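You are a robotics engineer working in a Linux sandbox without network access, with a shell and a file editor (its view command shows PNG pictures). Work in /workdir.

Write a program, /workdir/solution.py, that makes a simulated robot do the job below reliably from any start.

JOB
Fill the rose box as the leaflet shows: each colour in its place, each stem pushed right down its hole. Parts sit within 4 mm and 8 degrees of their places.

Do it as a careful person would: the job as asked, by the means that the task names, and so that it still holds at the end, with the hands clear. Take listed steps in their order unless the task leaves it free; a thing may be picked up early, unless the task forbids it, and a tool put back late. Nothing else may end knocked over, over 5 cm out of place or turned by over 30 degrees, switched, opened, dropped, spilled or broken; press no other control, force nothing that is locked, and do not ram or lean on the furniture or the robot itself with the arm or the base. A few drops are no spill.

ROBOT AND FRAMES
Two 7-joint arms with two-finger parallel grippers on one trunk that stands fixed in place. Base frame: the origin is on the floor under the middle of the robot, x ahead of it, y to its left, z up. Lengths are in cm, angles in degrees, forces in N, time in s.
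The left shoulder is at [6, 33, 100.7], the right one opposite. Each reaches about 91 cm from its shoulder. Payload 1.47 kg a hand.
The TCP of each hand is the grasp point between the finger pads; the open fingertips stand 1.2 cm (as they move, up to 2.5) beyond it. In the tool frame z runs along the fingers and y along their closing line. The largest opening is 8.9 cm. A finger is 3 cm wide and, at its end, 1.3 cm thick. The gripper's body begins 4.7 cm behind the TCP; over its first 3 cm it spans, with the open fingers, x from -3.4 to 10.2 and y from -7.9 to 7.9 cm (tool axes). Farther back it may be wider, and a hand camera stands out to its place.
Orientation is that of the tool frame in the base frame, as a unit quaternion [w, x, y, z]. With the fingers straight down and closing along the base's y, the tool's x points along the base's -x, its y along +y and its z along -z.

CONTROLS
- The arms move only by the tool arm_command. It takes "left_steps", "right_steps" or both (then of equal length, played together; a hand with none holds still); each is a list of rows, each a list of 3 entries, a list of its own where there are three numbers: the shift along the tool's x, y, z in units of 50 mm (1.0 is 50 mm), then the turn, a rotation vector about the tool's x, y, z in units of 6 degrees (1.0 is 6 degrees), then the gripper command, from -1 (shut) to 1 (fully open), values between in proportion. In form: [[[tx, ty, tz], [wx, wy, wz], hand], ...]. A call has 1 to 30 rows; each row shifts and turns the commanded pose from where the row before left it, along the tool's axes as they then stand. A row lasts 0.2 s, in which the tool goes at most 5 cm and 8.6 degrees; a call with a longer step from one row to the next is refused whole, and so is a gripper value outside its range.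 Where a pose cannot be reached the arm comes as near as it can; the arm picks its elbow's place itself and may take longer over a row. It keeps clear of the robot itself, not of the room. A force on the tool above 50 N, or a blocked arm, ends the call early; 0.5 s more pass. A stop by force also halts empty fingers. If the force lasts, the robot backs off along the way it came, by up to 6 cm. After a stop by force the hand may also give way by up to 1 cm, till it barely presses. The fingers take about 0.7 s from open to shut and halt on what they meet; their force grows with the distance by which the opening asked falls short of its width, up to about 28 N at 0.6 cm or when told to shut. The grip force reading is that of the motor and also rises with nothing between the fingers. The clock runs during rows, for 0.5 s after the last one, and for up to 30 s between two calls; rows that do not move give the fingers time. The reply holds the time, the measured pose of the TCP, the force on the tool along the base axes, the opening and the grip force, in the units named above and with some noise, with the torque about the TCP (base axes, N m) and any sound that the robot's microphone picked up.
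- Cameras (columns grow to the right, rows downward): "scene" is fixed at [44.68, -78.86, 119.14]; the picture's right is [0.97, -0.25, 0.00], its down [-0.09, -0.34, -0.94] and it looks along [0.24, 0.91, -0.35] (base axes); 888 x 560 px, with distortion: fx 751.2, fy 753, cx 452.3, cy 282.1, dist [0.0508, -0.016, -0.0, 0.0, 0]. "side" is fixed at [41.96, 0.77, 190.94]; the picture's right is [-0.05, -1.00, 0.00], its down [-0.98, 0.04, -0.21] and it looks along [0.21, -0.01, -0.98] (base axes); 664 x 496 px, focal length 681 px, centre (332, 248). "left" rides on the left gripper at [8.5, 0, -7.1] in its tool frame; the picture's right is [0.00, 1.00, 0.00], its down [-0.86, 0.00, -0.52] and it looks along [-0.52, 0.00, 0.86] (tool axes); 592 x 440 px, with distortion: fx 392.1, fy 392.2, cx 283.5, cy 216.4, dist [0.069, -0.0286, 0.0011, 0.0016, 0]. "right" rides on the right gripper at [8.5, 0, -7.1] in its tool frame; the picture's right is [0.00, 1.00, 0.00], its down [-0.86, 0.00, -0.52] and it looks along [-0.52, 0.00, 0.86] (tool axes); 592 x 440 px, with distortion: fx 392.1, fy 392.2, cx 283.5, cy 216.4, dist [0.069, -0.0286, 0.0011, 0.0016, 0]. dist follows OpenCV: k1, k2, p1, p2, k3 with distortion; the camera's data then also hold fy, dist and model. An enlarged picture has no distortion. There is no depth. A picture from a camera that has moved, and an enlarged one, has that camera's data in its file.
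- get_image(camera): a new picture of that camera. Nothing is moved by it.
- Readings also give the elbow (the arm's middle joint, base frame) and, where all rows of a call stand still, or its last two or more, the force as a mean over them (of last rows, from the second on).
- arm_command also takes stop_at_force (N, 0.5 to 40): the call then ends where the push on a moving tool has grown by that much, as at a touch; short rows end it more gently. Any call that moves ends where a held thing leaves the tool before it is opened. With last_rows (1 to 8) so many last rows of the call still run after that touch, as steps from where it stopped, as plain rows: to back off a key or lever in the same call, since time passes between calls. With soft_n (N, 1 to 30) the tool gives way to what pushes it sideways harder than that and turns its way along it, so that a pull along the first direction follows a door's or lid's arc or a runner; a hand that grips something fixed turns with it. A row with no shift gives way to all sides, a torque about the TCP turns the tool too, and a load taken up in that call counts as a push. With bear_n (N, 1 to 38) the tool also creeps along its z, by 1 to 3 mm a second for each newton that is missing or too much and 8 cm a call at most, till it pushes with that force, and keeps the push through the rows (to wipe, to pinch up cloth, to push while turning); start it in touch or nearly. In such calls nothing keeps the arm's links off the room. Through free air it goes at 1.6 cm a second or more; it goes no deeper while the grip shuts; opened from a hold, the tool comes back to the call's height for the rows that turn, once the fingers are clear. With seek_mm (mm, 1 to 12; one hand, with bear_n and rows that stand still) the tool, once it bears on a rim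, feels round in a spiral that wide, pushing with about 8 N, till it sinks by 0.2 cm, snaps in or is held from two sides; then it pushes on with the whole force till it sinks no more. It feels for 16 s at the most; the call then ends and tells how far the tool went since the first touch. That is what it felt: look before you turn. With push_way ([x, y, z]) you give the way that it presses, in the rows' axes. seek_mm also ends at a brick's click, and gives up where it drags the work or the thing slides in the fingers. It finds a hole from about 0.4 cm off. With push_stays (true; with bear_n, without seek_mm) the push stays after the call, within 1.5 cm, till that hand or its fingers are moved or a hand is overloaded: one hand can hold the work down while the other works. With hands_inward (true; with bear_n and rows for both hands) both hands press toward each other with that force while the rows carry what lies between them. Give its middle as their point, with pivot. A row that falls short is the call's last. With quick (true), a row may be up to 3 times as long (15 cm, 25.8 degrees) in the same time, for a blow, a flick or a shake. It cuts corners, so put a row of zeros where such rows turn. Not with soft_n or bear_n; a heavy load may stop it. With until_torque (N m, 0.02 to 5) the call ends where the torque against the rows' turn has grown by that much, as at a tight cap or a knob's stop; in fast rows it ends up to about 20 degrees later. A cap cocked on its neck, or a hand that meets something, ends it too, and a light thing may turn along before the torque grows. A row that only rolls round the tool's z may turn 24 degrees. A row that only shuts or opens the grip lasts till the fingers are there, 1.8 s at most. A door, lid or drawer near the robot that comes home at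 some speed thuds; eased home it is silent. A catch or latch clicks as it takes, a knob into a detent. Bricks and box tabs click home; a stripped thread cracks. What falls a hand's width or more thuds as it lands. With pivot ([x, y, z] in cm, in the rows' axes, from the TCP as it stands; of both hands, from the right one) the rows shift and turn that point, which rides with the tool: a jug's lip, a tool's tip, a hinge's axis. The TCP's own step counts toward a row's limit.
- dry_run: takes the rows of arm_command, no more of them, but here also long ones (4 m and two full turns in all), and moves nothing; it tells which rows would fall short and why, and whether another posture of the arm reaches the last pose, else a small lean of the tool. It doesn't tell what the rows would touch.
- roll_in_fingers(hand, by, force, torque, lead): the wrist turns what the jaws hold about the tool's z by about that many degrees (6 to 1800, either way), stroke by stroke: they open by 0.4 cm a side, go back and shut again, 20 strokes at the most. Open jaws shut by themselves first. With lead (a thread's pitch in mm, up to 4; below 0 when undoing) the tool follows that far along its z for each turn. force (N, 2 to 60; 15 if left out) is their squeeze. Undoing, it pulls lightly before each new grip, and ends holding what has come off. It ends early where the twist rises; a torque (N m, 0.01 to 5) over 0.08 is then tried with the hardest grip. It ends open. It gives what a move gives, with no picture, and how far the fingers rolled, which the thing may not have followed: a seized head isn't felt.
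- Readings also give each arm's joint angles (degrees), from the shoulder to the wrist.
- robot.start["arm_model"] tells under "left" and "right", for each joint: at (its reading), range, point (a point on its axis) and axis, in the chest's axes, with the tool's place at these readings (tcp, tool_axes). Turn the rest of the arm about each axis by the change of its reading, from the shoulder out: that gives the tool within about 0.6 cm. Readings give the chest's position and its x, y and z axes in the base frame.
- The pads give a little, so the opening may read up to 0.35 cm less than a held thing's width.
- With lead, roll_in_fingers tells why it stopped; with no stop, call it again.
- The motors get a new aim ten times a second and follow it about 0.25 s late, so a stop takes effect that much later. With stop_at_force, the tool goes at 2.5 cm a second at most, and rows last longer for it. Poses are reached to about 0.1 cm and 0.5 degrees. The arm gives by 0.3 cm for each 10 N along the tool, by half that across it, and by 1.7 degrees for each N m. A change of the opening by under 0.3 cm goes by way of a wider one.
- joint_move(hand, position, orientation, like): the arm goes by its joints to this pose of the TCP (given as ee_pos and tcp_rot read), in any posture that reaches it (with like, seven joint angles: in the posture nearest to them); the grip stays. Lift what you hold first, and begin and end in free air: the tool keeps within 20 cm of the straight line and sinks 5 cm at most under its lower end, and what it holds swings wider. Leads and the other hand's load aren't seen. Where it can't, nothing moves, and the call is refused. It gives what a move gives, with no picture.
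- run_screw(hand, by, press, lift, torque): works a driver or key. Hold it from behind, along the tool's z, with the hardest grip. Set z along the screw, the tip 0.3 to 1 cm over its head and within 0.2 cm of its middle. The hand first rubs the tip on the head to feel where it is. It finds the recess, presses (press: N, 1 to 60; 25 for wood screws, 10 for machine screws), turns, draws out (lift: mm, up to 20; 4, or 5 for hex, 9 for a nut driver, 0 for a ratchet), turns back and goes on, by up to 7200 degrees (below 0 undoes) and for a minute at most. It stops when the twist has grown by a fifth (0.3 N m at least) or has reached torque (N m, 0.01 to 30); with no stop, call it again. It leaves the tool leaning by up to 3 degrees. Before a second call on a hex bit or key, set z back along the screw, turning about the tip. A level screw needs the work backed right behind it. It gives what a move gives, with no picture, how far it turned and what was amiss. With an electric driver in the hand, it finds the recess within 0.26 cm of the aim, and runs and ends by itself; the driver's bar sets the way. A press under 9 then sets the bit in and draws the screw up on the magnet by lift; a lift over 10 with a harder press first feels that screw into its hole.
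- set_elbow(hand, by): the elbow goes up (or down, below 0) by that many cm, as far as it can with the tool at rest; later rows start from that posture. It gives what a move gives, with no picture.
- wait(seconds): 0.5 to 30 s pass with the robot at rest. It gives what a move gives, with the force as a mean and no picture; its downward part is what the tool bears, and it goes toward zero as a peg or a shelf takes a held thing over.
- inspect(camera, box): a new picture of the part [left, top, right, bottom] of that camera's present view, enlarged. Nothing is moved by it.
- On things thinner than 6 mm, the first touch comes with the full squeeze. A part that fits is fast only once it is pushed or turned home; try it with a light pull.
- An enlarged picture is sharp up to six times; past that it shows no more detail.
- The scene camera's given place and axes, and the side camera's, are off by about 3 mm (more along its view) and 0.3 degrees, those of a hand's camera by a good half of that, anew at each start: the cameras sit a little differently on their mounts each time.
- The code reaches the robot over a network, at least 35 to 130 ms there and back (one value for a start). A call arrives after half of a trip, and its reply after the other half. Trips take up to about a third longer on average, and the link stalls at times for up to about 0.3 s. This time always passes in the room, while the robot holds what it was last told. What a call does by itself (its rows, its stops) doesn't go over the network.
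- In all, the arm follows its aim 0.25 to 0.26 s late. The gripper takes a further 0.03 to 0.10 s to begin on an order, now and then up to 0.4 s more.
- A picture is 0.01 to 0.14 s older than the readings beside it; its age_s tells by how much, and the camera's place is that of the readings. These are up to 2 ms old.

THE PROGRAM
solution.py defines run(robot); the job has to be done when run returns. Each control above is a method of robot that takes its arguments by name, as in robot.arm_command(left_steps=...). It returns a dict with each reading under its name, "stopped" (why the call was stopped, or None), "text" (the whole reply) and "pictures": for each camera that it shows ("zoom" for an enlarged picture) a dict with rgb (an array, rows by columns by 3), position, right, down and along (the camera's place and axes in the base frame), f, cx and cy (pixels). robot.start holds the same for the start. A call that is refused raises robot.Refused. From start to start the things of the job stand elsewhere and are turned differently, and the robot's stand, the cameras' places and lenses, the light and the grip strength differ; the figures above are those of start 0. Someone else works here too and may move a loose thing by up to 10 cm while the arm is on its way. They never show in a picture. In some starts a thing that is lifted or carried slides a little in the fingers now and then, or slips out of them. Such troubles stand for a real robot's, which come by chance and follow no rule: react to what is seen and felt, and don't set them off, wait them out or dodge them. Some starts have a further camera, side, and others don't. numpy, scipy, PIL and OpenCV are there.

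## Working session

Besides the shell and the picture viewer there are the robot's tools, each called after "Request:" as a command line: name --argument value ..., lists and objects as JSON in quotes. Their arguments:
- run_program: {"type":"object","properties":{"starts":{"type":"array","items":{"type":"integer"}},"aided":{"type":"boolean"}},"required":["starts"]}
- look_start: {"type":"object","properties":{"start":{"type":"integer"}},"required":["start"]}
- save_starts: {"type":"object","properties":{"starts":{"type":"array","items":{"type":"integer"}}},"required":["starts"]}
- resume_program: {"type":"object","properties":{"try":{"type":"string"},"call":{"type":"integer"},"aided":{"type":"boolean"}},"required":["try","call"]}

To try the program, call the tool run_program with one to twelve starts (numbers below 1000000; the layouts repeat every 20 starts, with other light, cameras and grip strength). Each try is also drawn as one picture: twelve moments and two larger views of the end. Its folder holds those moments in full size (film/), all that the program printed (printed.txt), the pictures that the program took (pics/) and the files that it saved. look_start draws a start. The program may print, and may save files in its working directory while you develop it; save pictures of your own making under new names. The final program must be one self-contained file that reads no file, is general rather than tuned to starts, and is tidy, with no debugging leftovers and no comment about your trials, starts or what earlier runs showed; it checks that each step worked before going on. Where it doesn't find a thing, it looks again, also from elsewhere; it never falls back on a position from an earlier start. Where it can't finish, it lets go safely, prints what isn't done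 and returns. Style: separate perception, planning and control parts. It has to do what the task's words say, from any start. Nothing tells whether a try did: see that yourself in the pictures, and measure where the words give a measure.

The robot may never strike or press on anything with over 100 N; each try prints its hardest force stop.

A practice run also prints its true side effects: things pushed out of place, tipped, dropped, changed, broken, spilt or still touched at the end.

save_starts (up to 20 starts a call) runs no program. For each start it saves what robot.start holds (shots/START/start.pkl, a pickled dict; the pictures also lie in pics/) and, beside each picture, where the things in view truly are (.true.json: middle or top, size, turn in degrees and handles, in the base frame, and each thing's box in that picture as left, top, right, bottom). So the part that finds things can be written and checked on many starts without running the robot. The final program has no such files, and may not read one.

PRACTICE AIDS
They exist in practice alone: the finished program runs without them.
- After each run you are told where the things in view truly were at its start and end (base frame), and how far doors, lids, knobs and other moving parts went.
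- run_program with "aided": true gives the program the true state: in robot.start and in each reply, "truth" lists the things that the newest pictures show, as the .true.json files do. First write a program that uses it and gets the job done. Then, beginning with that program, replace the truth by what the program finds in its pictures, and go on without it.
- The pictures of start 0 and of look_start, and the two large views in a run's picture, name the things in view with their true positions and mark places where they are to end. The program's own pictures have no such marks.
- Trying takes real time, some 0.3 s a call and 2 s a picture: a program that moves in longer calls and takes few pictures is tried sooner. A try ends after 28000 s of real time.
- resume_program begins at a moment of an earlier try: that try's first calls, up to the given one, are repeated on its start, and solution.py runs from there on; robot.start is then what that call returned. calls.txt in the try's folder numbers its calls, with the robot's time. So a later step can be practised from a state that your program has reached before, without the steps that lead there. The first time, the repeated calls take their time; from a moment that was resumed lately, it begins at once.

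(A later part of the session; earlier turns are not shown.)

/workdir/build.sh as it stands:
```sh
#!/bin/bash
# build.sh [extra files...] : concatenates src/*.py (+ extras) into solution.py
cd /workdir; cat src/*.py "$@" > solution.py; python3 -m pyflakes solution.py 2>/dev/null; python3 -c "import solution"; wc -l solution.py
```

Request:
run_program --starts '[6,11,2]' --aided true

```text
start 6: the program ran to its end; ended at 1098 s after 848 calls; force stops 0; side effects: none; picture: runs/024_start6/film.png
truly, at the start (base frame, cm): rose box middle [64.8, 0.2, 78.3], turned -90.0 degrees; red rose middle [60.8, -27.3, 79.7], turned -90.0 degrees; pink rose middle [60.8, 20.2, 79.7], turned -90.0 degrees; white rose middle [68.8, 20.2, 79.7], turned -90.0 degrees; pink rose middle [68.8, -19.8, 79.7], turned -90.0 degrees; pink rose middle [68.8, 27.7, 79.7], turned -90.0 degrees; white rose middle [60.8, -19.8, 79.7], turned -90.0 degrees; pink rose middle [68.8, -27.3, 79.7], turned -90.0 degrees; red rose middle [60.8, 27.7, 79.7], turned -90.0 degrees
truly, at the end (base frame, cm): rose box middle [64.8, 0.2, 78.3], turned -90.0 degrees; red rose middle [68.1, 9.8, 80.5], turned -90.0 degrees; pink rose middle [68.1, 3.4, 80.5], turned -90.0 degrees; white rose middle [61.7, 3.4, 80.5], turned -90.0 degrees; pink rose middle [65.9, -16.3, 76.6], turned -101.0 degrees; pink rose middle [61.6, -3.1, 80.5], turned -90.0 degrees; white rose middle [68.1, -3.1, 80.5], turned -91.0 degrees; pink rose middle [68.1, -9.5, 80.5], turned -90.0 degrees; red rose middle [61.8, 16.7, 76.3], turned -65.0 degrees; flower stand middle [64.7, -23.4, 77.5], turned -90.0 degrees; flower stand middle [64.8, 23.9, 77.5], turned -90.0 degrees; rose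 box project board middle [64.8, 0.2, 74.4], turned -90.0 degrees
drop 1 [-1.6 16.   0. ]
Hole 1: the rose slipped out of the fingers.
Hole 1: the fallen rose is out of the fingers' reach.
drop 4 [  3.5 -15.4   0. ]
Hole 4: the rose slipped out of the fingers.
Hole 4: the fallen rose is out of the fingers' reach.
drop 7 [  1.  -14.7   0. ]
Hole 7: the rose slipped out of the fingers.
Hole 7: the fallen rose is out of the fingers' reach.
Hole 8: the fallen rose is out of the fingers' reach.
Hole 8: no red rose was found.
Hole 5: the pink rose could not be gripped.
Hole 5: the fallen rose is out of the fingers' reach.
Hole 5: the pink rose could not be gripped.
Hole 5: the fallen rose is out of the fingers' reach.
Hole 5: the pink rose could not be gripped.
Hole 5: the fallen rose is out of the fingers' reach.
Hole 5: the pink rose could not be gripped.
Hole 5: the fallen rose is out of the fingers' reach.
Hole 8: the fallen rose is out of the fingers' reach.
Hole 8: no red rose was found.
Hole 5: the pink rose could not be gripped.
Hole 5: the fallen rose is out of the fingers' reach.
Hole 5: the pink rose could not be gripped.
Hole 5: the fallen rose is out of the fingers' reach.
Hole 5: the pink rose could not be gripped.
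Hole 5: the fallen rose is out of the fingers' reach.
Hole 5: the pink rose could not be gripped.
Hole 5: the fallen rose is out of the fingers' reach.
Not done: holes 5, 8

start 11: the program ran to its end; ended at 967 s after 714 calls; force stops 0; side effects: roses on the floor; picture: runs/024_start11/film.png
truly, at the start (base frame, cm): rose box middle [69.6, 0.2, 78.3], turned -86.0 degrees; red rose middle [67.7, -27.6, 79.7], turned -86.0 degrees; pink rose middle [64.1, 19.8, 79.7], turned -86.0 degrees; white rose middle [72.1, 20.4, 79.7], turned -86.0 degrees; pink rose middle [75.1, -19.5, 79.7], turned -86.0 degrees; pink rose middle [71.5, 27.9, 79.7], turned -86.0 degrees; white rose middle [67.1, -20.1, 79.7], turned -86.0 degrees; pink rose middle [75.6, -27.0, 79.7], turned -86.0 degrees; red rose middle [63.5, 27.3, 79.7], turned -86.0 degrees
truly, at the end (base frame, cm): rose box middle [69.6, 0.1, 78.3], turned -86.0 degrees; red rose middle [67.2, -9.7, 80.5], turned 139.0 degrees; pink rose middle [72.6, 3.6, 80.5], turned -86.0 degrees; white rose middle [66.2, 3.0, 80.5], turned 170.0 degrees; pink rose middle [73.6, -9.2, 80.5], turned -86.0 degrees; pink rose middle [61.8, 15.4, 4.5], turned -86.0 degrees; white rose middle [73.1, -2.8, 80.5], turned -86.0 degrees; pink rose middle [66.7, -3.3, 80.5], turned -86.0 degrees; red rose middle [72.1, 10.0, 80.5], turned -85.0 degrees; flower stand middle [67.8, 23.8, 77.5], turned -86.0 degrees; flower stand middle [71.4, -23.6, 77.5], turned -85.0 degrees
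drop 8 [  0.6 -15.1   0. ]
Hole 8: the rose slipped out of the fingers.
drop 6 [ 1.6 16.1  0. ]
Hole 6: the rose slipped out of the fingers.
drop 5 [-2.5 15.7  0. ]
Hole 5: the rose slipped out of the fingers.
Hole 5: no pink rose was found.
Hole 5: no pink rose was found.
Not done: holes 5

start 2: the program ran to its end; ended at 620 s after 480 calls; force stops 0; side effects: none; picture: runs/024_start2/film.png
truly, at the start (base frame, cm): rose box middle [66.6, 0.0, 78.3], turned -89.0 degrees; red rose middle [63.1, -27.6, 79.7], turned -89.0 degrees; pink rose middle [62.2, 19.9, 79.7], turned -89.0 degrees; white rose middle [70.2, 20.1, 79.7], turned -89.0 degrees; pink rose middle [71.0, -19.9, 79.7], turned -89.0 degrees; pink rose middle [70.0, 27.6, 79.7], turned -89.0 degrees; white rose middle [63.0, -20.1, 79.7], turned -89.0 degrees; pink rose middle [71.1, -27.4, 79.7], turned -89.0 degrees; red rose middle [62.0, 27.4, 79.7], turned -89.0 degrees
truly, at the end (base frame, cm): rose box middle [66.6, 0.0, 78.3], turned -89.0 degrees; red rose middle [69.7, 9.6, 80.5], turned -89.0 degrees; pink rose middle [69.8, 3.2, 80.5], turned -89.0 degrees; white rose middle [72.0, 17.6, 76.6], turned -61.0 degrees; pink rose middle [70.0, -9.6, 80.5], turned -57.0 degrees; pink rose middle [63.3, 9.5, 80.5], turned -89.0 degrees; white rose middle [69.9, -3.2, 80.5], turned -89.0 degrees; pink rose middle [63.4, -3.3, 80.5], turned -88.0 degrees; red rose middle [64.6, 15.5, 76.2], turned -106.0 degrees; flower stand middle [66.1, 23.7, 77.5], turned -89.0 degrees; flower stand middle [67.2, -23.9, 77.5], turned -89.0 degrees; rose box project board middle [66.6, 0.0, 74.4], turned -89.0 degrees
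drop 1 [ 1.3 14.8  0. ]
Hole 1: the rose slipped out of the fingers.
Hole 1: the fallen rose is out of the fingers' reach.
drop 4 [ -2.6 -16.    0. ]
Hole 4: the rose slipped out of the fingers.
Hole 4: the other hand did not get the rose.
Hole 8: the fallen rose is out of the fingers' reach.
Hole 8: no red rose was found.
drop 6 [ 0.  15.8  0. ]
Hole 6: the rose slipped out of the fingers.
Hole 6: the fallen rose is out of the fingers' reach.
Hole 6: no white rose was found.
Hole 5: the pink rose could not be gripped.
Hole 5: the fallen rose is out of the fingers' reach.
Hole 8: the fallen rose is out of the fingers' reach.
Hole 8: no red rose was found.
Hole 6: the fallen rose is out of the fingers' reach.
Hole 6: no white rose was found.
Not done: holes 6, 8
```

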